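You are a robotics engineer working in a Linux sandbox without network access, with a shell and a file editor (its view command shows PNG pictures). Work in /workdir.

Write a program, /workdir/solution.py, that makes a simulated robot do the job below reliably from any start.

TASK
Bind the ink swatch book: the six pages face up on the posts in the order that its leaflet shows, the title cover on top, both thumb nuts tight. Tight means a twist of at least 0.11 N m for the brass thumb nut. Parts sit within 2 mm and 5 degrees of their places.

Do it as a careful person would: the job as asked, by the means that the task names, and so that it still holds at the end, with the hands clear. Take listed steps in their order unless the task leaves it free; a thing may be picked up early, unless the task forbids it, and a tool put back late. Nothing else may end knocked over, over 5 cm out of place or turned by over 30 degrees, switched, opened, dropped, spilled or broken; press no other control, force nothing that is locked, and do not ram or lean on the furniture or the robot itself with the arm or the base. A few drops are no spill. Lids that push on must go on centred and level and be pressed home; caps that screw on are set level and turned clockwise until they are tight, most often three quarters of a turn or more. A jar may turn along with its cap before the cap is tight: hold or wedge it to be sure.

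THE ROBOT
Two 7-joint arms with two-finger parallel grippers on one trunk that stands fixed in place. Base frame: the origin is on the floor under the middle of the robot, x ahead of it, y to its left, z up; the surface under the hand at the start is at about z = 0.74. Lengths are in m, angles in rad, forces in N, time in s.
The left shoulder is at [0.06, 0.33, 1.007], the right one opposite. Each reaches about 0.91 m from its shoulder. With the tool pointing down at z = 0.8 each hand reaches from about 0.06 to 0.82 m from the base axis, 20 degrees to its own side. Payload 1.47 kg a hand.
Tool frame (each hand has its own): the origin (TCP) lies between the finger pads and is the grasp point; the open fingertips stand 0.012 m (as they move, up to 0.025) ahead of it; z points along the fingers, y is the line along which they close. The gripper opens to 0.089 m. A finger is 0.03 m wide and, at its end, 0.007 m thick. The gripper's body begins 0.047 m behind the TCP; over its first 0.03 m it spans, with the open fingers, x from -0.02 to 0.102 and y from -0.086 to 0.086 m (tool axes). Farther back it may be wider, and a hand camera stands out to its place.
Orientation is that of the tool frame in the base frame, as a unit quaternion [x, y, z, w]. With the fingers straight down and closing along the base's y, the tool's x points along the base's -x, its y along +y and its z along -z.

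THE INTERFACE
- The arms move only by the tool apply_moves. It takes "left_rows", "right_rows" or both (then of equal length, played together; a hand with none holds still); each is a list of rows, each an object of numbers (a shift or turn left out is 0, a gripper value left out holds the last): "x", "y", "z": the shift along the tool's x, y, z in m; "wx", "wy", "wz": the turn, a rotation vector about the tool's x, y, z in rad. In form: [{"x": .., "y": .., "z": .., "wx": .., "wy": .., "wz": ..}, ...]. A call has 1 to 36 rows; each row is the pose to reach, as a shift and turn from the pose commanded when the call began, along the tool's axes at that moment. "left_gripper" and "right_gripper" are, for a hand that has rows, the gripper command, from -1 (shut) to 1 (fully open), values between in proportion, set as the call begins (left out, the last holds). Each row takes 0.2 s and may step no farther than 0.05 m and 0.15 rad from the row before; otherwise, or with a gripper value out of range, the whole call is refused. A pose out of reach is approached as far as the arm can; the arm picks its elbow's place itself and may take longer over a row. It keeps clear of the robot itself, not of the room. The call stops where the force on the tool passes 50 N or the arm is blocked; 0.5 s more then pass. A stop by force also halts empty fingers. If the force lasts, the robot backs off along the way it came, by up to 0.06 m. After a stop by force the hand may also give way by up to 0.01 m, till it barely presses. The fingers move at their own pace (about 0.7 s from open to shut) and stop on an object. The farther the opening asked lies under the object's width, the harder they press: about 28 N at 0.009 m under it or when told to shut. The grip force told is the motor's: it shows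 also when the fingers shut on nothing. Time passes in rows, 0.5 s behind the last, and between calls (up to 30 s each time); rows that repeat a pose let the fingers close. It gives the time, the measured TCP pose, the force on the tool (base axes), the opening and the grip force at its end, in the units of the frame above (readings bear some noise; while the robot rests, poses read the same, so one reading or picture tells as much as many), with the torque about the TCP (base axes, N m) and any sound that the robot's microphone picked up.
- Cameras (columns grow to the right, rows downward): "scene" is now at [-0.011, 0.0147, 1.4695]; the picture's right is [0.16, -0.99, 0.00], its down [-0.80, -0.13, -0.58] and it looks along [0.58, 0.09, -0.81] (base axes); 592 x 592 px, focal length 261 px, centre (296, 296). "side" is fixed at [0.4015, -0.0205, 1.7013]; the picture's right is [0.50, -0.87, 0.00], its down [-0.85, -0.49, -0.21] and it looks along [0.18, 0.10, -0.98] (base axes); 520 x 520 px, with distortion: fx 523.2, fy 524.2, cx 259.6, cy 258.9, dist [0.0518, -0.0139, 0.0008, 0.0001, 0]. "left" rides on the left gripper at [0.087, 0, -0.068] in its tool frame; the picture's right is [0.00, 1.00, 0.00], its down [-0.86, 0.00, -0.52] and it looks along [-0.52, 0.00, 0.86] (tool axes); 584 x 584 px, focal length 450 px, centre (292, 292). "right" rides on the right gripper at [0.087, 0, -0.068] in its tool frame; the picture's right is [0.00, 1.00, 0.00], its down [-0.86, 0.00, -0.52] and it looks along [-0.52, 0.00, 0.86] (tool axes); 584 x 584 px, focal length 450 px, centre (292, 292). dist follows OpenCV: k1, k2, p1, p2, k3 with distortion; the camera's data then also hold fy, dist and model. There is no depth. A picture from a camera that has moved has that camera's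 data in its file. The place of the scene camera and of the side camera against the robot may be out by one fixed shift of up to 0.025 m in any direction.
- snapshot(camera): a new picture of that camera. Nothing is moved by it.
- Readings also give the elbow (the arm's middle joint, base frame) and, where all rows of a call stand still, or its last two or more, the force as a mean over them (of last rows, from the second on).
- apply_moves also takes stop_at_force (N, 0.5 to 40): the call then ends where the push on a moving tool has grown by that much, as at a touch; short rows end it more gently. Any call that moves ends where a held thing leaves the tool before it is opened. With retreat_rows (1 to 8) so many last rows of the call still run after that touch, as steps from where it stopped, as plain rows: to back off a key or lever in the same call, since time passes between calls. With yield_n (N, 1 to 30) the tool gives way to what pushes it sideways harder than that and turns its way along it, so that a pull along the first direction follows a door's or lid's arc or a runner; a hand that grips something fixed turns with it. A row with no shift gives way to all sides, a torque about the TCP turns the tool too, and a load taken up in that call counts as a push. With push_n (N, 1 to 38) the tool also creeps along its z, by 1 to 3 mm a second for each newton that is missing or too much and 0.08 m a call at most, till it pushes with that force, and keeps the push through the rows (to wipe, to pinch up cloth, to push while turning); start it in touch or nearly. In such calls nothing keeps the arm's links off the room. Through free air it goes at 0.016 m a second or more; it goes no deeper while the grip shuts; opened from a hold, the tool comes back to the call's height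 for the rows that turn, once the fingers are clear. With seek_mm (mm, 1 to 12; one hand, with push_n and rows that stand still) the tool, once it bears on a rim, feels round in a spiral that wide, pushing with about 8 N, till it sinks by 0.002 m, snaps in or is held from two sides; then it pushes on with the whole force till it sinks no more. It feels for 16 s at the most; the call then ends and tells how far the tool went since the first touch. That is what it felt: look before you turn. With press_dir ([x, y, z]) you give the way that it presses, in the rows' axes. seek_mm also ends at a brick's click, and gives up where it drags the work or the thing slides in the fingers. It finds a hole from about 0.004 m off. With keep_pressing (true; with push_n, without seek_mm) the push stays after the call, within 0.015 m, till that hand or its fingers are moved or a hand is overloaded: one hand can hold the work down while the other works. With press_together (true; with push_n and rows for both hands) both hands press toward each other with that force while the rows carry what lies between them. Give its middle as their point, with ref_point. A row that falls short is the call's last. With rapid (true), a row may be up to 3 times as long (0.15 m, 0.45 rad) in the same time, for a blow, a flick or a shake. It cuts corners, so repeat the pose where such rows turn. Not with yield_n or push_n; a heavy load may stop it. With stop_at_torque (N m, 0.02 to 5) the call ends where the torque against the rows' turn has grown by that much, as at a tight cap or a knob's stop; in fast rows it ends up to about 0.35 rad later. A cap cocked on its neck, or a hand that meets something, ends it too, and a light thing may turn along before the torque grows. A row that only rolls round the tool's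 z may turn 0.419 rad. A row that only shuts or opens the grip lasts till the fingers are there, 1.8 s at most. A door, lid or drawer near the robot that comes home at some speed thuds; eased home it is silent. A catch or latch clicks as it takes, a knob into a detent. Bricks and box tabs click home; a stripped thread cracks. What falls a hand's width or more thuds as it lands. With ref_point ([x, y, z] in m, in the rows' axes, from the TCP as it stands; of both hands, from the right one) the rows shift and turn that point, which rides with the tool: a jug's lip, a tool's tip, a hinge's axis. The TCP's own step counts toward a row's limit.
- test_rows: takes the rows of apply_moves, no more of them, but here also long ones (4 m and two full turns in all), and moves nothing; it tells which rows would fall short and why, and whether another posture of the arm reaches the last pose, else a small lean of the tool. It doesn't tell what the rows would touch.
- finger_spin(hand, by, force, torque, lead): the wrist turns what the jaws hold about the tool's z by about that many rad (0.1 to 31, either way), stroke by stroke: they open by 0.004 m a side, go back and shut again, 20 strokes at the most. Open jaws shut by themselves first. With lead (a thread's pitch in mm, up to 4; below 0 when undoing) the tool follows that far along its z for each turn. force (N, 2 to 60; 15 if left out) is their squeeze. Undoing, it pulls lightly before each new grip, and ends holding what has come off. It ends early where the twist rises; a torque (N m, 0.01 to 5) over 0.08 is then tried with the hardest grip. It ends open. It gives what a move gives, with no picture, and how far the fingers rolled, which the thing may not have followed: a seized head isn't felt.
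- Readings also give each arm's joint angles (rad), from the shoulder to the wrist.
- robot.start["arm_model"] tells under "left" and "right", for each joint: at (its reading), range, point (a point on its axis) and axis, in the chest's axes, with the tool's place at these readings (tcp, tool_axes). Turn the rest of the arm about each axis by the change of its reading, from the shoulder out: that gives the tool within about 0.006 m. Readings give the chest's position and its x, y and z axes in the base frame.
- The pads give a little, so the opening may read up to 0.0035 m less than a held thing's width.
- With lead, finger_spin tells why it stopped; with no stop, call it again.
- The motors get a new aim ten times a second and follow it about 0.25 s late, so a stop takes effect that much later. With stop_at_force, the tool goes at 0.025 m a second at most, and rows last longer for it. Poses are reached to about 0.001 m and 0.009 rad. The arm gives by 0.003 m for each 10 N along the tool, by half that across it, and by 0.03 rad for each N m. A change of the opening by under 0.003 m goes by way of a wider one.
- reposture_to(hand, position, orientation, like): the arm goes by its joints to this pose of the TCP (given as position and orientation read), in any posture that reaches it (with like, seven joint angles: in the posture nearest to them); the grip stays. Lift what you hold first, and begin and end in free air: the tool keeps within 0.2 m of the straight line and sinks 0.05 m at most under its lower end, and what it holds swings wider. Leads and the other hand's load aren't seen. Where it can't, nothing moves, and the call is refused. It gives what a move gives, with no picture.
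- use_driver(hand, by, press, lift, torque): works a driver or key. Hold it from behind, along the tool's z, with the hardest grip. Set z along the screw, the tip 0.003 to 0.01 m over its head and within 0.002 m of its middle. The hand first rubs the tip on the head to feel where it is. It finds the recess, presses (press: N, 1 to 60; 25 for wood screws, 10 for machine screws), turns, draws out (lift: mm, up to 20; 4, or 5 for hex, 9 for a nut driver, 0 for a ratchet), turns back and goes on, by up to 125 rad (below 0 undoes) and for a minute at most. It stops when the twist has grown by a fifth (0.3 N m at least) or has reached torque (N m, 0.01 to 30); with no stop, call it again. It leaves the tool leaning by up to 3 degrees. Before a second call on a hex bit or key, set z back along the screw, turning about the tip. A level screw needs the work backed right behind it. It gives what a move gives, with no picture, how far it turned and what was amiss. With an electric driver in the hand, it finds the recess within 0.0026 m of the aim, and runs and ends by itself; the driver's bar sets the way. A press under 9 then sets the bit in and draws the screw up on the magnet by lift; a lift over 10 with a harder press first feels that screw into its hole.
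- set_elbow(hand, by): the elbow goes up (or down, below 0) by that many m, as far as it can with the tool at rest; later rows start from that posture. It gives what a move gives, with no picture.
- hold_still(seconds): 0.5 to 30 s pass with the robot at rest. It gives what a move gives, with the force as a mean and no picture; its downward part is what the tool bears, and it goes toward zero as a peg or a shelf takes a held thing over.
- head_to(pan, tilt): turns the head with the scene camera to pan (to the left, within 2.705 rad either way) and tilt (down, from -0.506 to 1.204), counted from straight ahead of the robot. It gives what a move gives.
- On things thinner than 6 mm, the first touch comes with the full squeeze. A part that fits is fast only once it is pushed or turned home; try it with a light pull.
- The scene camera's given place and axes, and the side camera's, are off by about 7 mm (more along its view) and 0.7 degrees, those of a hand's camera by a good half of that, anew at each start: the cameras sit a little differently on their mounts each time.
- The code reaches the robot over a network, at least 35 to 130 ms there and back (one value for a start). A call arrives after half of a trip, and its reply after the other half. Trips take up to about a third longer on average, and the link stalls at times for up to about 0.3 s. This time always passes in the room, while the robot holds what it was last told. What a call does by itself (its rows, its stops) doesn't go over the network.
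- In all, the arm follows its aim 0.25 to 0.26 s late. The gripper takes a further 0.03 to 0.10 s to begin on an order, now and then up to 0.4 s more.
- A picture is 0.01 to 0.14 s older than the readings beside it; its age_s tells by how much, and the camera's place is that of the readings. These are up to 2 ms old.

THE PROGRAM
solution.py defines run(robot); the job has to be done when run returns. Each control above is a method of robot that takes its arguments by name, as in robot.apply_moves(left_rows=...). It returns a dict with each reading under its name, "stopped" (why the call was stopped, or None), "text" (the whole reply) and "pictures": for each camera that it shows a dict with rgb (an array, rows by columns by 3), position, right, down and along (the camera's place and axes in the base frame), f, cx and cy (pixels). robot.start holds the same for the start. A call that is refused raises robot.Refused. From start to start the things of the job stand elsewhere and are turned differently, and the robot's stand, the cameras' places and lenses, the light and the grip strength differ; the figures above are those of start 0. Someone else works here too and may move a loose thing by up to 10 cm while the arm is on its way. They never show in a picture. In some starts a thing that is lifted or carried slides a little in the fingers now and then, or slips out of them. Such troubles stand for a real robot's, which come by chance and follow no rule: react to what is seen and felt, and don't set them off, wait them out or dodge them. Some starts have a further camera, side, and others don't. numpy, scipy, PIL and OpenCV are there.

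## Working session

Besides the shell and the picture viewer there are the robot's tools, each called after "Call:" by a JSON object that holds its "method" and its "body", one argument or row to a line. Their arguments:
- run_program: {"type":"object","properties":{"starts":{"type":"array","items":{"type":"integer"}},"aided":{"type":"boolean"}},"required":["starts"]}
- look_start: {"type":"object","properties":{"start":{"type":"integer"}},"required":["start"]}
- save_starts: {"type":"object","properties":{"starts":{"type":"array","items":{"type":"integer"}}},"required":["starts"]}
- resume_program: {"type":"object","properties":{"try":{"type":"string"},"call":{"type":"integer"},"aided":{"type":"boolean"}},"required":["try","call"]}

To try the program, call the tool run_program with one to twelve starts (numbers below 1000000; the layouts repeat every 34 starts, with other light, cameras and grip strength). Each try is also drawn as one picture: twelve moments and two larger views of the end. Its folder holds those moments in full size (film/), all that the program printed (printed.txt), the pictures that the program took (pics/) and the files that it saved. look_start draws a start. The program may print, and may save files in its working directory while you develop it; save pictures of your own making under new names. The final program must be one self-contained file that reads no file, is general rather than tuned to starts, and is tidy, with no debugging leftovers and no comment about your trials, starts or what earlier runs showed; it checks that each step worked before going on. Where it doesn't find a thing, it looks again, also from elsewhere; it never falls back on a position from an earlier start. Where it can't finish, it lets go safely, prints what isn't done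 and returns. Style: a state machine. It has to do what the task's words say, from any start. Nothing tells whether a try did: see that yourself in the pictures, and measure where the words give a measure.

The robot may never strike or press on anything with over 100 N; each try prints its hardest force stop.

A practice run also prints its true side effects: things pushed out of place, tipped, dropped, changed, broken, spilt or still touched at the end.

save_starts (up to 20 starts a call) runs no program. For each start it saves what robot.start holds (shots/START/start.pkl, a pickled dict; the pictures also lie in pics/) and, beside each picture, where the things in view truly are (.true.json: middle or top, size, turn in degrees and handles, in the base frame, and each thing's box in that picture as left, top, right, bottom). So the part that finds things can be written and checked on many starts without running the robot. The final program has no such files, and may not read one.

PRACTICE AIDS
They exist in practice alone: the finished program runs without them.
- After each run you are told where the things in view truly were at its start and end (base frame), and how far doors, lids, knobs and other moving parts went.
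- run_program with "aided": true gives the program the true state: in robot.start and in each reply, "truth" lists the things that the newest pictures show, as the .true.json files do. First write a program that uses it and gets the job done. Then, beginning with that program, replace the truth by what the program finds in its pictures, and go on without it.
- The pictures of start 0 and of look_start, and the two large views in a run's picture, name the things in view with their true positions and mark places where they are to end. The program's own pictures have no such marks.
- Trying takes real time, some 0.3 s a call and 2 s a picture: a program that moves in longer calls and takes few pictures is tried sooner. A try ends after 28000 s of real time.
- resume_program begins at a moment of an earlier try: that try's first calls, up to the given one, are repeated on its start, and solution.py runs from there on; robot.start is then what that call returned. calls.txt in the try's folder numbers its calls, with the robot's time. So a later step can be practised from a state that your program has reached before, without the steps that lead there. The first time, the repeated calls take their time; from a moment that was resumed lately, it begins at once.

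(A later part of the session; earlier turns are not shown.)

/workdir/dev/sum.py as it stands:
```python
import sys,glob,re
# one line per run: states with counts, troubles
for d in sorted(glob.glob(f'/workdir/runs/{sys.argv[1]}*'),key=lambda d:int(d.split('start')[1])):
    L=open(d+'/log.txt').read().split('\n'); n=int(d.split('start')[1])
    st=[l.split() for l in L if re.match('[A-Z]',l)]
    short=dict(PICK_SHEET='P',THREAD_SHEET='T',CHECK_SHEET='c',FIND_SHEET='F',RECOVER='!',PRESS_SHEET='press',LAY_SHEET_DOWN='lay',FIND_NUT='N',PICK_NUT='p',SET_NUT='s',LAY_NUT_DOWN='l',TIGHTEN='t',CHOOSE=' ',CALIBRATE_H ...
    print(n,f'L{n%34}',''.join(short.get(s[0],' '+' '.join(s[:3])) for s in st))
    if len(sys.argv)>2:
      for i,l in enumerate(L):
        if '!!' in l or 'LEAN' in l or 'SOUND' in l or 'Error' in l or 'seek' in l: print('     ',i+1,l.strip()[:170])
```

Call:
{"method": "run_program", "body": {
  "starts": [1,3,5,7,12,14,17,18,21,26,29,30],
  "aided": true
}}

```text
start 1: the program ran to its end; ended at 485 s after 266 calls; force stops 0; side effects: none; picture: runs/013_start1/film.png
truly, at the start (base frame, m): black swatch page middle [0.59, -0.18, 0.761], turned 3.0 degrees; purple swatch page middle [0.59, 0.135, 0.761], turned -2.0 degrees; blue swatch page middle [0.59, -0.265, 0.761], turned 178.0 degrees; teal swatch page middle [0.59, 0.305, 0.761], turned 1.0 degrees; green swatch page middle [0.59, 0.22, 0.761], turned -178.0 degrees; red swatch page middle [0.59, -0.095, 0.761], turned -3.0 degrees; title cover middle [0.71, 0.1, 0.761], turned -93.0 degrees; brass thumb nut middle [0.729, 0.254, 0.757], turned -156.0 degrees; brass thumb nut middle [0.668, -0.267, 0.757], turned 31.0 degrees; post cover middle [0.6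, 0.02, 0.767], turned -90.0 degrees; grey project board middle [0.635, 0.02, 0.75], turned -90.0 degrees
truly, at the end (base frame, m): black swatch page middle [0.599, 0.02, 0.756], turned -90.0 degrees; purple swatch page middle [0.599, 0.02, 0.759], turned -90.0 degrees; blue swatch page middle [0.599, 0.02, 0.761], turned -90.0 degrees; teal swatch page middle [0.599, 0.02, 0.764], turned -90.0 degrees; green swatch page middle [0.599, 0.02, 0.766], turned -90.0 degrees; red swatch page middle [0.599, 0.02, 0.768], turned -90.0 degrees; title cover middle [0.599, 0.019, 0.771], turned -90.0 degrees; brass thumb nut middle [0.616, 0.052, 0.778], turned -178.0 degrees; brass thumb nut middle [0.668, -0.267, 0.757], turned 31.0 degrees; post cover middle [0.599, 0.02, 0.767], turned -90.0 degrees; grey project board middle [0.635, 0.02, 0.75], turned -90.0 degrees; swatch book leaflet middle [0.902, 0.094, 0.873], turned -94.0 degrees
Not done: TIGHTEN was tried too often (last: the arm does not get to its place)

start 3: the program ran to its end; ended at 436 s after 302 calls; force stops 0; side effects: none; picture: runs/013_start3/film.png
truly, at the start (base frame, m): black swatch page middle [0.59, -0.23, 0.761], turned 3.0 degrees; purple swatch page middle [0.59, 0.085, 0.761], turned -2.0 degrees; blue swatch page middle [0.59, -0.315, 0.761], turned 178.0 degrees; teal swatch page middle [0.59, 0.255, 0.761], turned 1.0 degrees; green swatch page middle [0.59, 0.17, 0.761], turned -178.0 degrees; red swatch page middle [0.59, -0.145, 0.761], turned -3.0 degrees; title cover middle [0.71, 0.05, 0.761], turned -93.0 degrees; brass thumb nut middle [0.501, 0.009, 0.748], turned -67.0 degrees; brass thumb nut middle [0.692, -0.265, 0.757], turned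 79.0 degrees; post cover middle [0.6, -0.03, 0.767], turned -90.0 degrees; grey project board middle [0.635, -0.03, 0.75], turned -90.0 degrees
truly, at the end (base frame, m): black swatch page middle [0.6, -0.029, 0.756], turned -90.0 degrees; purple swatch page middle [0.6, -0.03, 0.759], turned -89.0 degrees; blue swatch page middle [0.6, -0.03, 0.761], turned -89.0 degrees; teal swatch page middle [0.6, -0.029, 0.764], turned -89.0 degrees; green swatch page middle [0.6, -0.03, 0.766], turned -89.0 degrees; red swatch page middle [0.6, -0.029, 0.769], turned -89.0 degrees; title cover middle [0.6, -0.03, 0.771], turned -89.0 degrees; brass thumb nut middle [0.617, 0.002, 0.781], turned -3.0 degrees; brass thumb nut middle [0.692, -0.265, 0.757], turned 79.0 degrees; post cover middle [0.6, -0.03, 0.767], turned -90.0 degrees; grey project board middle [0.635, -0.03, 0.75], turned -90.0 degrees; swatch book leaflet middle [0.914, -0.031, 0.873], turned -86.0 degrees
Not done: TIGHTEN was tried too often (last: the arm does not get to its place)

start 5: the program ran to its end; ended at 395 s after 259 calls; force stops 0; side effects: none; picture: runs/013_start5/film.png
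truly, at the start (base frame, m): black swatch page middle [0.59, -0.28, 0.761], turned 3.0 degrees; purple swatch page middle [0.59, 0.035, 0.761], turned -2.0 degrees; blue swatch page middle [0.59, -0.365, 0.761], turned 178.0 degrees; teal swatch page middle [0.59, 0.205, 0.761], turned 1.0 degrees; green swatch page middle [0.59, 0.12, 0.761], turned -178.0 degrees; red swatch page middle [0.59, -0.195, 0.761], turned -3.0 degrees; title cover middle [0.71, 0.0, 0.761], turned -93.0 degrees; brass thumb nut middle [0.673, -0.156, 0.757], turned -14.0 degrees; brass thumb nut middle [0.752, -0.168, 0.757], turned -152.0 degrees; address label middle [0.575, 0.61, 0.815], turned -90.0 degrees; label feeder middle [0.616, 0.61, 0.777], turned -90.0 degrees; post cover middle [0.6, -0.08, 0.767], turned -90.0 degrees
truly, at the end (base frame, m): black swatch page middle [0.599, -0.08, 0.756], turned -90.0 degrees; purple swatch page middle [0.6, -0.081, 0.759], turned -90.0 degrees; blue swatch page middle [0.6, -0.08, 0.761], turned -90.0 degrees; teal swatch page middle [0.6, -0.08, 0.764], turned -90.0 degrees; green swatch page middle [0.599, -0.08, 0.766], turned -91.0 degrees; red swatch page middle [0.599, -0.08, 0.769], turned -90.0 degrees; title cover middle [0.599, -0.081, 0.771], turned -89.0 degrees; brass thumb nut middle [0.673, -0.156, 0.757], turned -14.0 degrees; brass thumb nut middle [0.616, -0.048, 0.781], turned -153.0 degrees; post cover middle [0.599, -0.08, 0.767], turned -90.0 degrees; grey project board middle [0.635, -0.08, 0.75], turned -90.0 degrees; swatch book leaflet middle [0.9, -0.05, 0.873], turned -84.0 degrees; address label middle [0.575, 0.61, 0.815], turned -90.0 degrees; label feeder middle [0.616, 0.61, 0.777], turned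 -90.0 degrees
Not done: TIGHTEN was tried too often (last: the arm does not get to its place)

start 7: the program ran to its end; ended at 1152 s after 486 calls; force stops 0; side effects: none; picture: runs/013_start7/film.png
truly, at the start (base frame, m): black swatch page middle [0.69, -0.18, 0.761], turned 3.0 degrees; purple swatch page middle [0.69, 0.135, 0.761], turned -2.0 degrees; blue swatch page middle [0.69, -0.265, 0.761], turned 178.0 degrees; teal swatch page middle [0.69, 0.305, 0.761], turned 1.0 degrees; green swatch page middle [0.69, 0.22, 0.761], turned -178.0 degrees; red swatch page middle [0.69, -0.095, 0.761], turned -3.0 degrees; title cover middle [0.81, 0.1, 0.761], turned -93.0 degrees; brass thumb nut middle [0.555, 0.084, 0.745], turned 69.0 degrees; brass thumb nut middle [0.602, -0.287, 0.748], turned -101.0 degrees; post cover middle [0.7, 0.02, 0.767], turned -90.0 degrees; grey project board middle [0.735, 0.02, 0.75], turned -90.0 degrees
truly, at the end (base frame, m): black swatch page middle [0.694, 0.012, 0.758], turned 164.0 degrees; purple swatch page middle [0.694, 0.012, 0.76], turned 164.0 degrees; blue swatch page middle [0.694, 0.012, 0.763], turned 165.0 degrees; teal swatch page middle [0.693, 0.012, 0.765], turned 165.0 degrees; green swatch page middle [0.693, 0.011, 0.768], turned 165.0 degrees; red swatch page middle [0.693, 0.012, 0.77], turned 164.0 degrees; title cover middle [0.693, 0.012, 0.773], turned 165.0 degrees; brass thumb nut middle [0.719, -0.013, 0.781], turned -67.0 degrees; brass thumb nut middle [0.657, 0.004, 0.779], turned -121.0 degrees; address label middle [0.675, 0.71, 0.815], turned -90.0 degrees; label feeder middle [0.716, 0.71, 0.777], turned -90.0 degrees; post cover middle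 [0.693, 0.012, 0.768], turned 164.0 degrees

start 12: the program ran to its end; ended at 801 s after 324 calls; force stops 0; side effects: none; picture: runs/013_start12/film.png
truly, at the start (base frame, m): black swatch page middle [0.54, -0.23, 0.761], turned 3.0 degrees; purple swatch page middle [0.54, 0.085, 0.761], turned -2.0 degrees; blue swatch page middle [0.54, -0.315, 0.761], turned 178.0 degrees; teal swatch page middle [0.54, 0.255, 0.761], turned 1.0 degrees; green swatch page middle [0.54, 0.17, 0.761], turned -178.0 degrees; red swatch page middle [0.54, -0.145, 0.761], turned -3.0 degrees; title cover middle [0.66, 0.05, 0.761], turned -93.0 degrees; brass thumb nut middle [0.625, -0.134, 0.757], turned 86.0 degrees; brass thumb nut middle [0.453, -0.273, 0.75], turned -90.0 degrees; post cover middle [0.55, -0.03, 0.767], turned -90.0 degrees; grey project board middle [0.585, -0.03, 0.75], turned -90.0 degrees
truly, at the end (base frame, m): black swatch page middle [0.55, -0.029, 0.756], turned -90.0 degrees; purple swatch page middle [0.55, -0.03, 0.759], turned -89.0 degrees; blue swatch page middle [0.55, -0.03, 0.761], turned -89.0 degrees; teal swatch page middle [0.55, -0.03, 0.764], turned -89.0 degrees; green swatch page middle [0.549, -0.03, 0.766], turned -89.0 degrees; red swatch page middle [0.55, -0.03, 0.768], turned -89.0 degrees; title cover middle [0.55, -0.029, 0.771], turned -89.0 degrees; brass thumb nut middle [0.567, -0.062, 0.778], turned 53.0 degrees; brass thumb nut middle [0.567, 0.002, 0.778], turned -155.0 degrees; address label middle [0.525, 0.66, 0.815], turned -90.0 degrees; label feeder middle [0.566, 0.66, 0.777], turned -90.0 degrees; post cover middle [0.55, -0.03, 0.767], turned -89.0 degrees; swatch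 book leaflet middle [0.868, 0.068, 0.873], turned -87.0 degrees; grey project board middle [0.585, -0.03, 0.75], turned -90.0 degrees

start 14: the program ran to its end; ended at 405 s after 267 calls; force stops 0; side effects: none; picture: runs/013_start14/film.png
truly, at the start (base frame, m): black swatch page middle [0.54, -0.13, 0.761], turned 3.0 degrees; purple swatch page middle [0.54, 0.185, 0.761], turned -2.0 degrees; blue swatch page middle [0.54, -0.215, 0.761], turned 178.0 degrees; teal swatch page middle [0.54, 0.355, 0.761], turned 1.0 degrees; green swatch page middle [0.54, 0.27, 0.761], turned -178.0 degrees; red swatch page middle [0.54, -0.045, 0.761], turned -3.0 degrees; title cover middle [0.66, 0.15, 0.761], turned -93.0 degrees; brass thumb nut middle [0.722, 0.199, 0.745], turned -15.0 degrees; brass thumb nut middle [0.718, -0.022, 0.749], turned 115.0 degrees; post cover middle [0.55, 0.07, 0.767], turned -90.0 degrees; grey project board middle [0.585, 0.07, 0.75], turned -90.0 degrees
truly, at the end (base frame, m): black swatch page middle [0.55, 0.069, 0.756], turned -90.0 degrees; purple swatch page middle [0.549, 0.07, 0.759], turned -90.0 degrees; blue swatch page middle [0.549, 0.069, 0.761], turned -90.0 degrees; teal swatch page middle [0.549, 0.07, 0.764], turned -91.0 degrees; green swatch page middle [0.549, 0.069, 0.766], turned -90.0 degrees; red swatch page middle [0.549, 0.069, 0.769], turned -90.0 degrees; title cover middle [0.549, 0.069, 0.771], turned -89.0 degrees; brass thumb nut middle [0.566, 0.102, 0.781], turned -24.0 degrees; brass thumb nut middle [0.718, -0.022, 0.749], turned 116.0 degrees; post cover middle [0.549, 0.07, 0.767], turned -90.0 degrees; grey project board middle [0.585, 0.07, 0.75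], turned -90.0 degrees; swatch book leaflet middle [0.866, 0.17, 0.873], turned -87.0 degrees
Not done: TIGHTEN was tried too often (last: the arm does not get to its place)

start 17: the program ran to its end; ended at 412 s after 288 calls; force stops 0; side effects: none; picture: runs/013_start17/film.png
truly, at the start (base frame, m): black swatch page middle [0.54, -0.08, 0.761], turned 3.0 degrees; purple swatch page middle [0.54, 0.235, 0.761], turned -2.0 degrees; blue swatch page middle [0.54, -0.165, 0.761], turned 178.0 degrees; teal swatch page middle [0.54, 0.405, 0.761], turned 1.0 degrees; green swatch page middle [0.54, 0.32, 0.761], turned -178.0 degrees; red swatch page middle [0.54, 0.005, 0.761], turned -3.0 degrees; title cover middle [0.66, 0.2, 0.761], turned -93.0 degrees; brass thumb nut middle [0.489, 0.159, 0.757], turned -70.0 degrees; brass thumb nut middle [0.446, 0.047, 0.745], turned 13.0 degrees; post cover middle [0.55, 0.12, 0.767], turned -90.0 degrees; grey project board middle [0.585, 0.12, 0.75], turned -90.0 degrees
truly, at the end (base frame, m): black swatch page middle [0.55, 0.121, 0.756], turned -90.0 degrees; purple swatch page middle [0.55, 0.121, 0.759], turned -90.0 degrees; blue swatch page middle [0.55, 0.121, 0.761], turned -90.0 degrees; teal swatch page middle [0.55, 0.12, 0.764], turned -90.0 degrees; green swatch page middle [0.55, 0.121, 0.766], turned -90.0 degrees; red swatch page middle [0.55, 0.121, 0.769], turned -90.0 degrees; title cover middle [0.55, 0.121, 0.771], turned -90.0 degrees; brass thumb nut middle [0.567, 0.153, 0.781], turned -83.0 degrees; brass thumb nut middle [0.446, 0.047, 0.745], turned 13.0 degrees; post cover middle [0.55, 0.121, 0.767], turned -90.0 degrees; grey project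 board middle [0.585, 0.12, 0.75], turned -90.0 degrees; swatch book leaflet middle [0.848, 0.111, 0.873], turned -90.0 degrees
Not done: TIGHTEN was tried too often (last: the arm does not get to its place)

start 18: the program ran to its end; ended at 766 s after 315 calls; force stops 0; side effects: none; picture: runs/013_start18/film.png
truly, at the start (base frame, m): black swatch page middle [0.59, -0.13, 0.761], turned 3.0 degrees; purple swatch page middle [0.59, 0.185, 0.761], turned -2.0 degrees; blue swatch page middle [0.59, -0.215, 0.761], turned 178.0 degrees; teal swatch page middle [0.59, 0.355, 0.761], turned 1.0 degrees; green swatch page middle [0.59, 0.27, 0.761], turned -178.0 degrees; red swatch page middle [0.59, -0.045, 0.761], turned -3.0 degrees; title cover middle [0.71, 0.15, 0.761], turned -93.0 degrees; brass thumb nut middle [0.486, -0.199, 0.745], turned -102.0 degrees; brass thumb nut middle [0.73, -0.102, 0.757], turned 33.0 degrees; post cover middle [0.6, 0.07, 0.767], turned -90.0 degrees; grey project board middle [0.635, 0.07, 0.75], turned -90.0 degrees
truly, at the end (base frame, m): black swatch page middle [0.6, 0.069, 0.756], turned -90.0 degrees; purple swatch page middle [0.6, 0.07, 0.759], turned -90.0 degrees; blue swatch page middle [0.599, 0.069, 0.761], turned -89.0 degrees; teal swatch page middle [0.599, 0.069, 0.764], turned -89.0 degrees; green swatch page middle [0.599, 0.069, 0.766], turned -89.0 degrees; red swatch page middle [0.599, 0.07, 0.768], turned -89.0 degrees; title cover middle [0.599, 0.069, 0.771], turned -89.0 degrees; brass thumb nut middle [0.617, 0.038, 0.778], turned -29.0 degrees; brass thumb nut middle [0.617, 0.102, 0.778], turned 26.0 degrees; address label middle [0.576, 0.76, 0.815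], turned -90.0 degrees; label feeder middle [0.616, 0.76, 0.777], turned -90.0 degrees; grey project board middle [0.635, 0.07, 0.75], turned -90.0 degrees

start 21: the program ran to its end; ended at 671 s after 273 calls; force stops 0; side effects: none; picture: runs/013_start21/film.png
truly, at the start (base frame, m): black swatch page middle [0.59, -0.13, 0.761], turned 3.0 degrees; purple swatch page middle [0.59, 0.185, 0.761], turned -2.0 degrees; blue swatch page middle [0.59, -0.215, 0.761], turned 178.0 degrees; teal swatch page middle [0.59, 0.355, 0.761], turned 1.0 degrees; green swatch page middle [0.59, 0.27, 0.761], turned -178.0 degrees; red swatch page middle [0.59, -0.045, 0.761], turned -3.0 degrees; title cover middle [0.71, 0.15, 0.761], turned -93.0 degrees; brass thumb nut middle [0.683, -0.248, 0.757], turned -120.0 degrees; brass thumb nut middle [0.499, 0.111, 0.75], turned 90.0 degrees; post cover middle [0.6, 0.07, 0.767], turned -90.0 degrees; grey project board middle [0.635, 0.07, 0.75], turned -90.0 degrees
truly, at the end (base frame, m): black swatch page middle [0.6, 0.07, 0.756], turned -90.0 degrees; purple swatch page middle [0.6, 0.07, 0.759], turned -90.0 degrees; blue swatch page middle [0.6, 0.07, 0.761], turned -90.0 degrees; teal swatch page middle [0.599, 0.07, 0.764], turned -90.0 degrees; green swatch page middle [0.6, 0.07, 0.766], turned -90.0 degrees; red swatch page middle [0.6, 0.07, 0.768], turned -90.0 degrees; title cover middle [0.6, 0.07, 0.771], turned -90.0 degrees; brass thumb nut middle [0.617, 0.038, 0.778], turned -146.0 degrees; brass thumb nut middle [0.617, 0.102, 0.778], turned -62.0 degrees; address label middle [0.575, 0.76, 0.815], turned -90.0 degrees; label feeder middle [0.616, 0.76,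 0.777], turned -90.0 degrees; post cover middle [0.6, 0.07, 0.767], turned -90.0 degrees; grey project board middle [0.635, 0.07, 0.75], turned -90.0 degrees

start 26: the program ran to its end; ended at 391 s after 241 calls; force stops 0; side effects: none; picture: runs/013_start26/film.png
truly, at the start (base frame, m): black swatch page middle [0.54, -0.23, 0.761], turned 3.0 degrees; purple swatch page middle [0.54, 0.085, 0.761], turned -2.0 degrees; blue swatch page middle [0.54, -0.315, 0.761], turned 178.0 degrees; teal swatch page middle [0.54, 0.255, 0.761], turned 1.0 degrees; green swatch page middle [0.54, 0.17, 0.761], turned -178.0 degrees; red swatch page middle [0.54, -0.145, 0.761], turned -3.0 degrees; title cover middle [0.66, 0.05, 0.761], turned -93.0 degrees; brass thumb nut middle [0.665, -0.22, 0.757], turned -95.0 degrees; brass thumb nut middle [0.438, -0.376, 0.745], turned -84.0 degrees; post cover middle [0.55, -0.03, 0.767], turned -90.0 degrees; grey project board middle [0.585, -0.03, 0.75], turned -90.0 degrees
truly, at the end (base frame, m): black swatch page middle [0.55, -0.031, 0.756], turned -90.0 degrees; purple swatch page middle [0.55, -0.03, 0.759], turned -91.0 degrees; blue swatch page middle [0.55, -0.03, 0.761], turned -91.0 degrees; teal swatch page middle [0.55, -0.031, 0.764], turned -91.0 degrees; green swatch page middle [0.55, -0.03, 0.766], turned -90.0 degrees; red swatch page middle [0.55, -0.031, 0.769], turned -90.0 degrees; title cover middle [0.55, -0.031, 0.771], turned -90.0 degrees; brass thumb nut middle [0.567, 0.002, 0.781], turned -94.0 degrees; brass thumb nut middle [0.438, -0.376, 0.745], turned -84.0 degrees; post cover middle [0.55, -0.03, 0.767], turned -91.0 degrees; grey project board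 middle [0.585, -0.03, 0.75], turned -90.0 degrees; swatch book leaflet middle [0.852, -0.092, 0.873], turned -84.0 degrees; address label middle [0.525, 0.66, 0.815], turned -90.0 degrees; label feeder middle [0.566, 0.66, 0.777], turned -90.0 degrees
Not done: TIGHTEN was tried too often (last: the arm does not get to its place)

start 29: the program ran to its end; ended at 739 s after 280 calls; force stops 0; side effects: none; picture: runs/013_start29/film.png
truly, at the start (base frame, m): black swatch page middle [0.69, -0.13, 0.761], turned 3.0 degrees; purple swatch page middle [0.69, 0.185, 0.761], turned -2.0 degrees; blue swatch page middle [0.69, -0.215, 0.761], turned 178.0 degrees; teal swatch page middle [0.69, 0.355, 0.761], turned 1.0 degrees; green swatch page middle [0.69, 0.27, 0.761], turned -178.0 degrees; red swatch page middle [0.69, -0.045, 0.761], turned -3.0 degrees; title cover middle [0.81, 0.15, 0.761], turned -93.0 degrees; brass thumb nut middle [0.78, -0.165, 0.757], turned -40.0 degrees; brass thumb nut middle [0.618, -0.227, 0.757], turned -90.0 degrees; address label middle [0.675, 0.76, 0.815], turned -90.0 degrees; label feeder middle [0.716, 0.76, 0.777], turned -90.0 degrees
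truly, at the end (base frame, m): black swatch page middle [0.7, 0.071, 0.756], turned -89.0 degrees; purple swatch page middle [0.7, 0.071, 0.759], turned -90.0 degrees; blue swatch page middle [0.7, 0.071, 0.761], turned -90.0 degrees; teal swatch page middle [0.7, 0.071, 0.764], turned -89.0 degrees; green swatch page middle [0.7, 0.072, 0.766], turned -90.0 degrees; red swatch page middle [0.7, 0.072, 0.768], turned -90.0 degrees; title cover middle [0.7, 0.071, 0.771], turned -90.0 degrees; brass thumb nut middle [0.717, 0.103, 0.778], turned -94.0 degrees; brass thumb nut middle [0.717, 0.039, 0.778], turned 152.0 degrees; address label middle [0.675, 0.76, 0.815], turned -90.0 degrees; label feeder middle [0.716, 0.76, 0.777], turned -90.0 degrees

start 30: the program ran to its end; ended at 392 s after 251 calls; force stops 0; side effects: none; picture: runs/013_start30/film.png
truly, at the start (base frame, m): black swatch page middle [0.59, -0.13, 0.761], turned 3.0 degrees; purple swatch page middle [0.59, 0.185, 0.761], turned -2.0 degrees; blue swatch page middle [0.59, -0.215, 0.761], turned 178.0 degrees; teal swatch page middle [0.59, 0.355, 0.761], turned 1.0 degrees; green swatch page middle [0.59, 0.27, 0.761], turned -178.0 degrees; red swatch page middle [0.59, -0.045, 0.761], turned -3.0 degrees; title cover middle [0.71, 0.15, 0.761], turned -93.0 degrees; brass thumb nut middle [0.741, 0.02, 0.757], turned 168.0 degrees; brass thumb nut middle [0.772, 0.139, 0.745], turned -35.0 degrees; post cover middle [0.6, 0.07, 0.767], turned -90.0 degrees; grey project board middle [0.635, 0.07, 0.75], turned -90.0 degrees
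truly, at the end (base frame, m): black swatch page middle [0.6, 0.071, 0.756], turned -90.0 degrees; purple swatch page middle [0.6, 0.071, 0.759], turned -90.0 degrees; blue swatch page middle [0.6, 0.071, 0.761], turned -90.0 degrees; teal swatch page middle [0.6, 0.071, 0.764], turned -90.0 degrees; green swatch page middle [0.6, 0.071, 0.766], turned -90.0 degrees; red swatch page middle [0.601, 0.071, 0.769], turned -90.0 degrees; title cover middle [0.601, 0.071, 0.771], turned -90.0 degrees; brass thumb nut middle [0.617, 0.103, 0.781], turned 170.0 degrees; brass thumb nut middle [0.772, 0.139, 0.745], turned -35.0 degrees; post cover middle [0.6, 0.071, 0.767], turned -90.0 degrees; grey project board middle [0.635, 0.07, 0.75], turned -90.0 degrees; swatch book leaflet middle [0.933, 0.072, 0.873], turned -90.0 degrees
Not done: TIGHTEN was tried too often (last: the arm does not get to its place)
```

```bash
cd /workdir; ls; ls src dev; wc -l src/*; python3 dev/sum.py 013 | head -120
```

```text
dev
pics
runs
shots
solution.py
src
start0
dev:
ba0.py
build.sh
cache_009_start12.pkl
cache_009_start18.pkl
cache_010_start37.pkl
cache_010_start41.pkl
cache_010_start44.pkl
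cache_010_start48.pkl
cache_010_start49.pkl
cache_010_start55.pkl
cache_010_start57.pkl
cache_010_start60.pkl
cache_010_start62.pkl
cache_010_start63.pkl
cache_010_start64.pkl
cache_010_start65.pkl
data.py
ex1.py
ex2.py
ex3.py
ex4.py
ex5.py
ex6.py
ex7.py
ex8.py
kin.py
lib0.py
lib1.py
lib2.py
m1.png
m2.png
meas.py
mont.py
off.py
recs.py
snaps.py
sum.py
summ.py
t_cal.py
t_dim.py
t_find.py
t_lay.py
t_leaf.py
t_nut.py
t_plan.py
t_wall.py
x0.npy
z_dev.py

src:
a_head.py
b_arm.py
c_view.py
d_sheet.py
e_nut.py
f_plan.py
g_work.py
h_binder.py
  188 src/a_head.py
  204 src/b_arm.py
  258 src/c_view.py
  165 src/d_sheet.py
  101 src/e_nut.py
  351 src/f_plan.py
  153 src/g_work.py
  425 src/h_binder.py
 1845 total
1 L1 S R C C PTc PTc PTTc PTc PTc PTc PTc Npst t t! t! t! t! t! t! t! t! t! t! t! t! t END t485 real1110
3 L3 S R C C PTTc PTcFc PTTc PTTc PTc PTTc PTc Npst t! t! t! t! t! t! t! t! t! t! t! t! t! t END t436 real934
5 L5 S R C C PTc PTc PTc PTc PTTc PTc PTc Npst t! t! t! t! t! t! t! t! t! t! t! t! t! t END t394 real828
7 L7 S R C C PTc PTc PTc PTc PTTc PTTc P!T!T!TTTc Npst t Npst tNplNpst tNplNpstNtNtNtNtNtNplNpst I. END t1152 real2175
12 L12 S R C C PTc PTc PTc PTc PTTc PTc PTc NpNplNpst t t Npst t t I. END t801 real1605
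14 L14 S R C C PTc PTTc PTc PTTc PTc PTc PFPTc Npst t! t! t! t! t! t! t! t! t! t! t! t! t! t END t405 real825
17 L17 S R C C PTc PTTc PTTc PTTTc PTTc PTTc PTc Npst t! t! t! t! t! t! t! t! t! t! t! t! t! t END t412 real892
18 L18 S R C C PTc PTc PTc PTTTc PTc PTc PTc Npst t tNt NplNplNpst t t I. END t766 real1635
21 L21 S R C C PTc PTc PTc PTTc PTc PTTTc PTc Npst t t Npst t I. END t671 real1510
26 L26 S R C C PTc PTc PTc PTc PTc PTc PTc Npst t! t! t! t! t! t! t! t! t! t! t! t! t! t END t391 real790
29 L29 S R C C PTc PTTc PTTc PTc PTc PTc PTc NpstNt tNt Npst t I. END t739 real1633
30 L30 S R C C PTc PTc PTc PTc PTc PTc PTc Npst t! t! t! t! t! t! t! t! t! t! t! t! t! t END t392 real802
```

```bash
cd /workdir; cat src/a_head.py src/b_arm.py
```

```text
"""Bind the ink swatch book: six pages in the leaflet's order, the title cover, two thumb nuts.

The hand cameras are calibrated on the pages, every part is located by fitting its known shape to
pictures, and a state machine (class Binder) takes the parts one by one and checks each step.
Lengths are in m and angles in rad unless a name says otherwise.
"""
import collections
import enum
import functools
import itertools
import math

import cv2
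import numpy as np
from scipy.spatial.transform import Rotation

# ---------------------------------------------------------------- the kit
PAGE_SIZE = (0.096, 0.052, 0.0024)
COVER_SIZE = (0.100, 0.056, 0.003)
BOARD_SIZE = (0.66, 0.25, 0.012)
BOARD_OFFSET = 0.035                       # from the nest to the board's middle, toward the posts
RISER_SIZE = (0.062, 0.022, 0.008)         # the block on which a sheet is laid out
HOLES = np.array([[-0.032, 0.017, 0.0], [0.032, 0.017, 0.0]])
HOLE_RADIUS = 0.003
POST_HEIGHT, POST_RADIUS, POST_TIP_RADIUS = 0.027, 0.00235, 0.0017
NEST_WALL, NEST_ARM = 0.0086, 0.024        # the corner blocks round the back cover
SWATCHES = [(0.00473, -0.02006, 0.01640, 0.00269, 0.25),                  # x0, y0, x1, y1, share of white
            (0.01816, -0.02006, 0.02987, 0.00269, 0.50),
            (0.03157, -0.02006, 0.04337, 0.00269, 0.75)]
LABEL = (-0.0337, -0.021, 0.0337, 0.004)
INKS = ("red", "green", "teal", "blue", "purple", "black")
INK_HUES = (354, 125, 184, 216, 267)       # degrees; black has none
TITLE = "title"
LEAFLET_LEAN = math.radians(33)
NUT_RADIUS, NUT_DISC = 0.010, 0.008        # the knurled disc
NUT_FOOT = 0.007                           # from the middle of the disc down to the end of the collar
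NUT_SOLIDS = ((0.0095, -0.0037, 0.0037), (0.0064, -0.0066, -0.0037))      # radius and z span between the chamfers
BORE_RADIUS = 0.0028
NUT_SLIDE = 0.0045                         # how far it slides down a post before the thread begins
THREAD_PITCH_MM = 0.8
NUT_TORQUE = 0.16                          # N m, with a margin over the 0.11 that counts as tight

# ---------------------------------------------------------------- the robot
HANDS = ("left", "right")
TABLE_GUESS = 0.74
PARKING = np.array([0.56, 0.30, 0.97])     # for the left hand; far enough out for the upper arm to lean forward
MAX_OPENING = 0.089
FINGER_WIDTH, FINGER_THICKNESS = 0.030, 0.007
CAMERA_PLACE = np.array([0.087, 0.0, -0.068])
CAMERA_TILT = math.atan2(0.517, 0.856)
CAMERA_AXES = np.array([[0.0, -math.cos(CAMERA_TILT), -math.sin(CAMERA_TILT)],
                        [1.0, 0.0, 0.0],
                        [0.0, -math.sin(CAMERA_TILT), math.cos(CAMERA_TILT)]])
UP = np.array([0.0, 0.0, 1.0])
DEG = math.pi / 180


# ---------------------------------------------------------------- geometry
def wrap(angle):
    return (angle + math.pi) % (2 * math.pi) - math.pi


def unit(v):
    return v / np.maximum(np.linalg.norm(v, axis=-1, keepdims=True), 1e-12)


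def turn(vector):
    return cv2.Rodrigues(np.asarray(vector, float))[0]


def turn_vector(R):
    return Rotation.from_matrix(R).as_rotvec()


def swing(a, b):
    """The shortest rotation that takes the direction a to b."""
    axis = np.cross(a, b)
    return turn(unit(axis) * math.atan2(np.linalg.norm(axis), float(a @ b)))


def upright_along(axis):
    """Axes whose z is the given unit vector."""
    return turn(UP * math.atan2(axis[1], axis[0])) @ turn([0, slope(axis), 0])


def slope(direction):
    """The angle between a unit vector and the vertical."""
    return math.acos(np.clip(direction[2], -1, 1))


def heading(angle):
    return np.array([math.cos(angle), math.sin(angle), 0.0])


def downward(yaw, pitch=0.0, roll=0.0):
    """Tool axes with the fingers down. At yaw 0 the camera is on the robot's side; pitch lowers it."""
    return turn(UP * yaw) @ np.diag([-1.0, 1.0, -1.0]) @ turn([0, -pitch, 0]) @ turn([roll, 0, 0])


class Pose:
    """A rigid placement: position p and axes R (columns)."""

    def __init__(self, p, R=None):
        self.p = np.array(p, float)
        self.R = np.eye(3) if R is None else np.array(R, float)

    def __matmul__(self, other):
        return Pose(self.p + self.R @ other.p, self.R @ other.R)

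    def inverse(self):
        return Pose(-self.R.T @ self.p, self.R.T)

    def place(self, points):
        return np.asarray(points) @ self.R.T + self.p

    def local(self, points):
        return (np.asarray(points) - self.p) @ self.R

    def shifted(self, by):
        return Pose(self.p + by, self.R)

    def raised(self, by):
        return self.shifted(UP * by)

    def nudged(self, step):
        """Shifted by step[:3] and turned by step[3:6] about its own origin, in its parent's axes."""
        return Pose(self.p + step[:3], turn(step[3:6]) @ self.R)

    @property
    def yaw(self):
        return math.atan2(self.R[1, 0], self.R[0, 0])

    @property
    def tilt(self):
        return slope(self.R[:, 2])


def level(p, yaw=0.0):
    return Pose(p, turn(UP * yaw))


def gap(a, b):
    """How far apart two poses are, with a turn counted at a lever of 0.1 m."""
    return np.linalg.norm(a.p - b.p) + 0.1 * np.linalg.norm(turn_vector(a.R.T @ b.R))


MOUNT = Pose(CAMERA_PLACE, CAMERA_AXES)


def aim(target, distance, R):
    """The tool pose with these axes whose camera looks at the target from that distance."""
    return Pose(target - R @ (distance * CAMERA_AXES[:, 2] + CAMERA_PLACE), R)


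def tip_reach(opening):
    """How far the fingertips stand ahead of the TCP."""
    return float(np.interp(opening, [0, 0.02, 0.035, 0.052, 0.06, 0.07, 0.089],
                           [0.0244, 0.0253, 0.0246, 0.0228, 0.0212, 0.0186, 0.0123]))


def sheet_size(name):
    return COVER_SIZE if name == TITLE else PAGE_SIZE


def grid(xs, ys, zs):
    return np.array(list(itertools.product(xs, ys, zs)), float)


@functools.lru_cache(maxsize=64)
def finger_points(opening):
    """Points on the ends of both fingers, in the tool frame."""
    tip, inner = tip_reach(opening), opening / 2
    across = np.linspace(-FINGER_WIDTH / 2, FINGER_WIDTH / 2, 11)
    ends = grid(across, inner + np.linspace(0, FINGER_THICKNESS, 3), [tip])
    sides = grid(across[[0, 5, 10]], [inner, inner + FINGER_THICKNESS], tip - np.array([0.004, 0.008, 0.016, 0.03]))
    backs = grid(across[[2, 5, 8]], [inner + 0.012], tip - np.array([0.016, 0.03]))
    one = np.vstack([ends, sides, backs])
    return np.vstack([one, one * [1, -1, 1]])


BODY_POINTS = np.vstack([
    grid([-0.02, 0.02], np.linspace(-0.07, 0.07, 7), [-0.03, -0.077]),
    grid([0.04, 0.07, 0.104], [-0.028, 0.0, 0.028], [-0.047, -0.085]),
    grid([-0.04, 0.04], [-0.05, 0.0, 0.05], [-0.075, -0.11, -0.15]),
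    grid([-0.055, 0.055], [-0.06, 0.0, 0.06], [-0.2, -0.25, -0.3]),
])




# ---------------------------------------------------------------- the arms
class Kinematics:
    """One arm's chain, solved with the elbow up in the plane through shoulder and wrist."""

    def __init__(self, model, chest):
        self.at = np.array(model["at"], float)
        self.limits = np.array(model["range"], float)
        self.points = chest.place(model["point"])
        self.axes = unit(np.array(model["axis"], float)) @ chest.R.T
        self.tool = chest @ Pose(model["tcp"], np.array(model["tool_axes"], float).T)
        self.shoulder = self.points[0]
        self.sign = np.sign(self.axes[0, 2])
        self.wrist_back = float(self.tool.R[:, 2] @ (self.tool.p - self.points[5]))
        self.straight = min(np.linspace(0, 1, 101), key=lambda q: -np.linalg.norm(
            self.forward([0, 0, 0, q, 0, 0, 0])[1][5] - self.shoulder))

    def forward(self, joints):
        moved, points, axes = Pose(np.zeros(3)), [], []
        for point, axis, angle in zip(self.points, self.axes, np.asarray(joints) - self.at):
            points.append(moved.place(point))
            axes.append(moved.R @ axis)
            R = turn(axis * angle)
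            moved = moved @ Pose(point - R @ point, R)
        return moved @ self.tool, np.array(points), np.array(axes)

    def azimuth(self, pose):
        wrist = pose.p - self.wrist_back * pose.R[:, 2] - self.shoulder
        return math.atan2(wrist[1], wrist[0])

    def solve(self, pose):
        """Joint angles for a tool pose, or None if it is out of reach or at a joint's limit."""
        if np.linalg.norm(pose.p - self.wrist_back * pose.R[:, 2] - self.shoulder) > 0.73:
            return None
        azimuth = self.azimuth(pose)
        joints = np.array([self.sign * azimuth, 0.5, 0, 1.6, 0, 1.0, self.sign * wrap(azimuth - pose.yaw)])
        free = [0, 1, 3, 4, 5, 6]
        for _ in range(25):
            tool, points, axes = self.forward(joints)
            error = np.r_[pose.p - tool.p, 0.3 * cv2.Rodrigues(pose.R @ tool.R.T)[0].ravel()]
            if np.linalg.norm(error) < 2e-4:
                joints[6] = wrap(joints[6])
                inside = np.all((joints > self.limits[:, 0] + 0.2) & (joints < self.limits[:, 1] - 0.2))
                return joints if inside and joints[3] > self.straight + 0.2 else None
            J = np.r_[np.cross(axes, tool.p - points).T, 0.3 * axes.T][:, free]
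            step = np.linalg.solve(J.T @ J + 1e-4 * np.eye(6), J.T @ error)
            joints[free] += step * min(1.0, 0.5 / np.abs(step).max())
        return None

    def strain(self, joints):
        """0 for an easy posture, about 1 for one that is stretched or near a limit or a singularity."""
        return (max(0.0, 1 - (joints[3] - self.straight - 0.2) / 0.35) + max(0.0, 1 - abs(joints[5]) / 0.4)
                + max(0.0, abs(joints[6]) - 2.5) + max(0.0, abs(joints[4]) - 1.6))

    def spin_and_lean(self, pose):
        """Split an orientation into a lean and a yaw that is counted within the last joint's range."""
        lean = swing(-UP, pose.R[:, 2])
        upright = lean.T @ pose.R
        middle = self.azimuth(pose) + math.pi
        return middle + wrap(math.atan2(-upright[1, 0], -upright[0, 0]) - middle), turn_vector(lean)


class Trouble(Exception):
    """A step did not go as planned."""


class Hand:
    """Moves and pictures of one hand. Poses are kept in the frame in which its camera reports."""

    def __init__(self, rig, name):
        self.rig, self.name = rig, name
        start = rig.reading
        chest = Pose(start["chest position"], np.array(start["chest axes"], float).T)
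        self.kinematics = Kinematics(start["arm_model"][name], chest)
        self.mount_error = Pose(np.zeros(3))
        self.frame_error = np.zeros(3)
        self.offset = np.zeros(3)
        self.pictured = None
        self.side = np.sign(self.kinematics.shoulder[1])
        self.parking = Pose(PARKING * [1, self.side, 1], downward(math.pi))

    @property
    def other(self):
        return next(hand for hand in self.rig.hands if hand is not self)

    def read(self, what):
        return self.rig.reading[f"{self.name}_{what}"]

    @property
    def opening(self):
        return self.read("opening")

    @property
    def pose(self):
        if self.pictured is not None:
            return self.pictured
        return Pose(self.read("position") - self.offset, Rotation.from_quat(self.read("orientation")).as_matrix())

    def look(self):
        view = View(self.rig.robot.snapshot(camera=self.name)["pictures"][self.name], self)
        self.pictured = view.tool
        self.offset += 0.4 * (self.read("position") - self.pictured.p - self.offset)
        return view

    def shift_frame(self, by):
        self.frame_error, self.offset, self.pictured = self.frame_error + by, self.offset - by, None

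    def act(self, control, **arguments):
        self.pictured = None
        return self.rig.act(control, **arguments)

    def play(self, poses, opening=None, **options):
        """Run through the poses, one a row. Returns why the move was stopped, or None."""
        start, rows = self.pose, []
        for pose in poses:
            row = np.r_[start.local(pose.p), turn_vector(start.R.T @ pose.R)]
            rows.append(dict(zip(("x", "y", "z", "wx", "wy", "wz"), row.tolist())))
        options[f"{self.name}_rows"] = rows
        if opening is not None:
            options[f"{self.name}_gripper"] = float(np.clip(2 * opening / MAX_OPENING - 1, -1, 1))
        return self.act("apply_moves", **options)["stopped"]

    def between(self, start, goal, step):
        """Poses along a straight line; the hand turns the way that the last joint allows."""
        (yaw0, lean0), (yaw1, lean1) = (self.kinematics.spin_and_lean(pose) for pose in (start, goal))
        angle = math.hypot(yaw1 - yaw0, np.linalg.norm(lean1 - lean0))
        count = max(1, math.ceil(np.linalg.norm(goal.p - start.p) / step), math.ceil(angle / 0.135))
        return [Pose(start.p + t * (goal.p - start.p),
                     turn(lean0 + t * (lean1 - lean0)) @ downward(yaw0 + t * (yaw1 - yaw0)))
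                for t in np.arange(1, count + 1) / count]

    def move(self, *goals, step=0.04, settle=1, opening=None, **options):
        """Go through the goals on straight lines. Returns why the move was stopped, or None."""
        poses = [self.pose]
        for goal in goals:
            poses += self.between(poses[-1], goal, step)
        poses = poses[1:] + [poses[-1]] * settle
        while poses:
            start = self.pose
            count = next((i for i, pose in enumerate(poses[:36])
                          if np.linalg.norm(turn_vector(start.R.T @ pose.R)) > 2.8), 36)
            if np.linalg.norm(poses[0].p - start.p) > 0.049 or np.linalg.norm(turn_vector(start.R.T @ poses[0].R)) > 0.148:
                return "the arm fell short of its way"
            stopped = self.play(poses[:count], opening, **options)
            if stopped:
                return stopped
            poses, opening = poses[count:], None
        return None

    def travel(self, *goals, opening=None):
        """Go through the goals in free air, and make sure that the hand has arrived with its elbow up."""
        goal, stopped = goals[-1], self.move(*goals, opening=opening)
        if stopped:
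            raise Trouble(stopped)
        joints = self.kinematics.solve(goal)
        if joints is not None:
            elbow = self.kinematics.forward(joints)[1][3]
            if np.linalg.norm(self.read("elbow") - elbow) > 0.08:
                self.act("set_elbow", hand=self.name, by=float(max(0.005, elbow[2] - self.read("elbow")[2])))
        for _ in range(2):
            if gap(self.pose, goal) < 0.005:
                return
            stopped = self.move(goal)
            if stopped:
                raise Trouble(stopped)
        if gap(self.pose, goal) > 0.02:
            raise Trouble("the arm does not get to its place")

    def lower(self, goal, force, gently=0.006):
        """Go straight to the goal, the last part slowly, and stop at a touch. Returns why it stopped, or None."""
        start = self.pose
        length = np.linalg.norm(goal.p - start.p)
        brake = Pose(goal.p + (start.p - goal.p) * min(1.0, gently / max(length, 1e-6)), goal.R)
        poses = self.between(start, brake, 0.005) + self.between(brake, goal, max(0.0012, gently / 16))
        return self.play(poses + [goal], stop_at_force=force)

    def holds(self, width):
        return self.read("grip_force") > 5 and abs(self.opening - width) < 0.005

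    def set_opening(self, opening, **options):
        return self.play([self.pose], opening, **options)

    def reposture(self, goal):
        joints = self.kinematics.solve(goal)
        stopped = self.act("reposture_to", hand=self.name, position=goal.p.tolist(),
                           orientation=Rotation.from_matrix(goal.R).as_quat().tolist(), like=joints.tolist())["stopped"]
        if stopped:
            raise Trouble(stopped)


class Rig:
    """The robot and its latest readings."""

    def __init__(self, robot):
        self.robot = robot
        self.reading = robot.start
        self.hands = [Hand(self, name) for name in HANDS]

    def act(self, control, **arguments):
        self.reading = {**self.reading, **getattr(self.robot, control)(**arguments)}
        return self.reading
```

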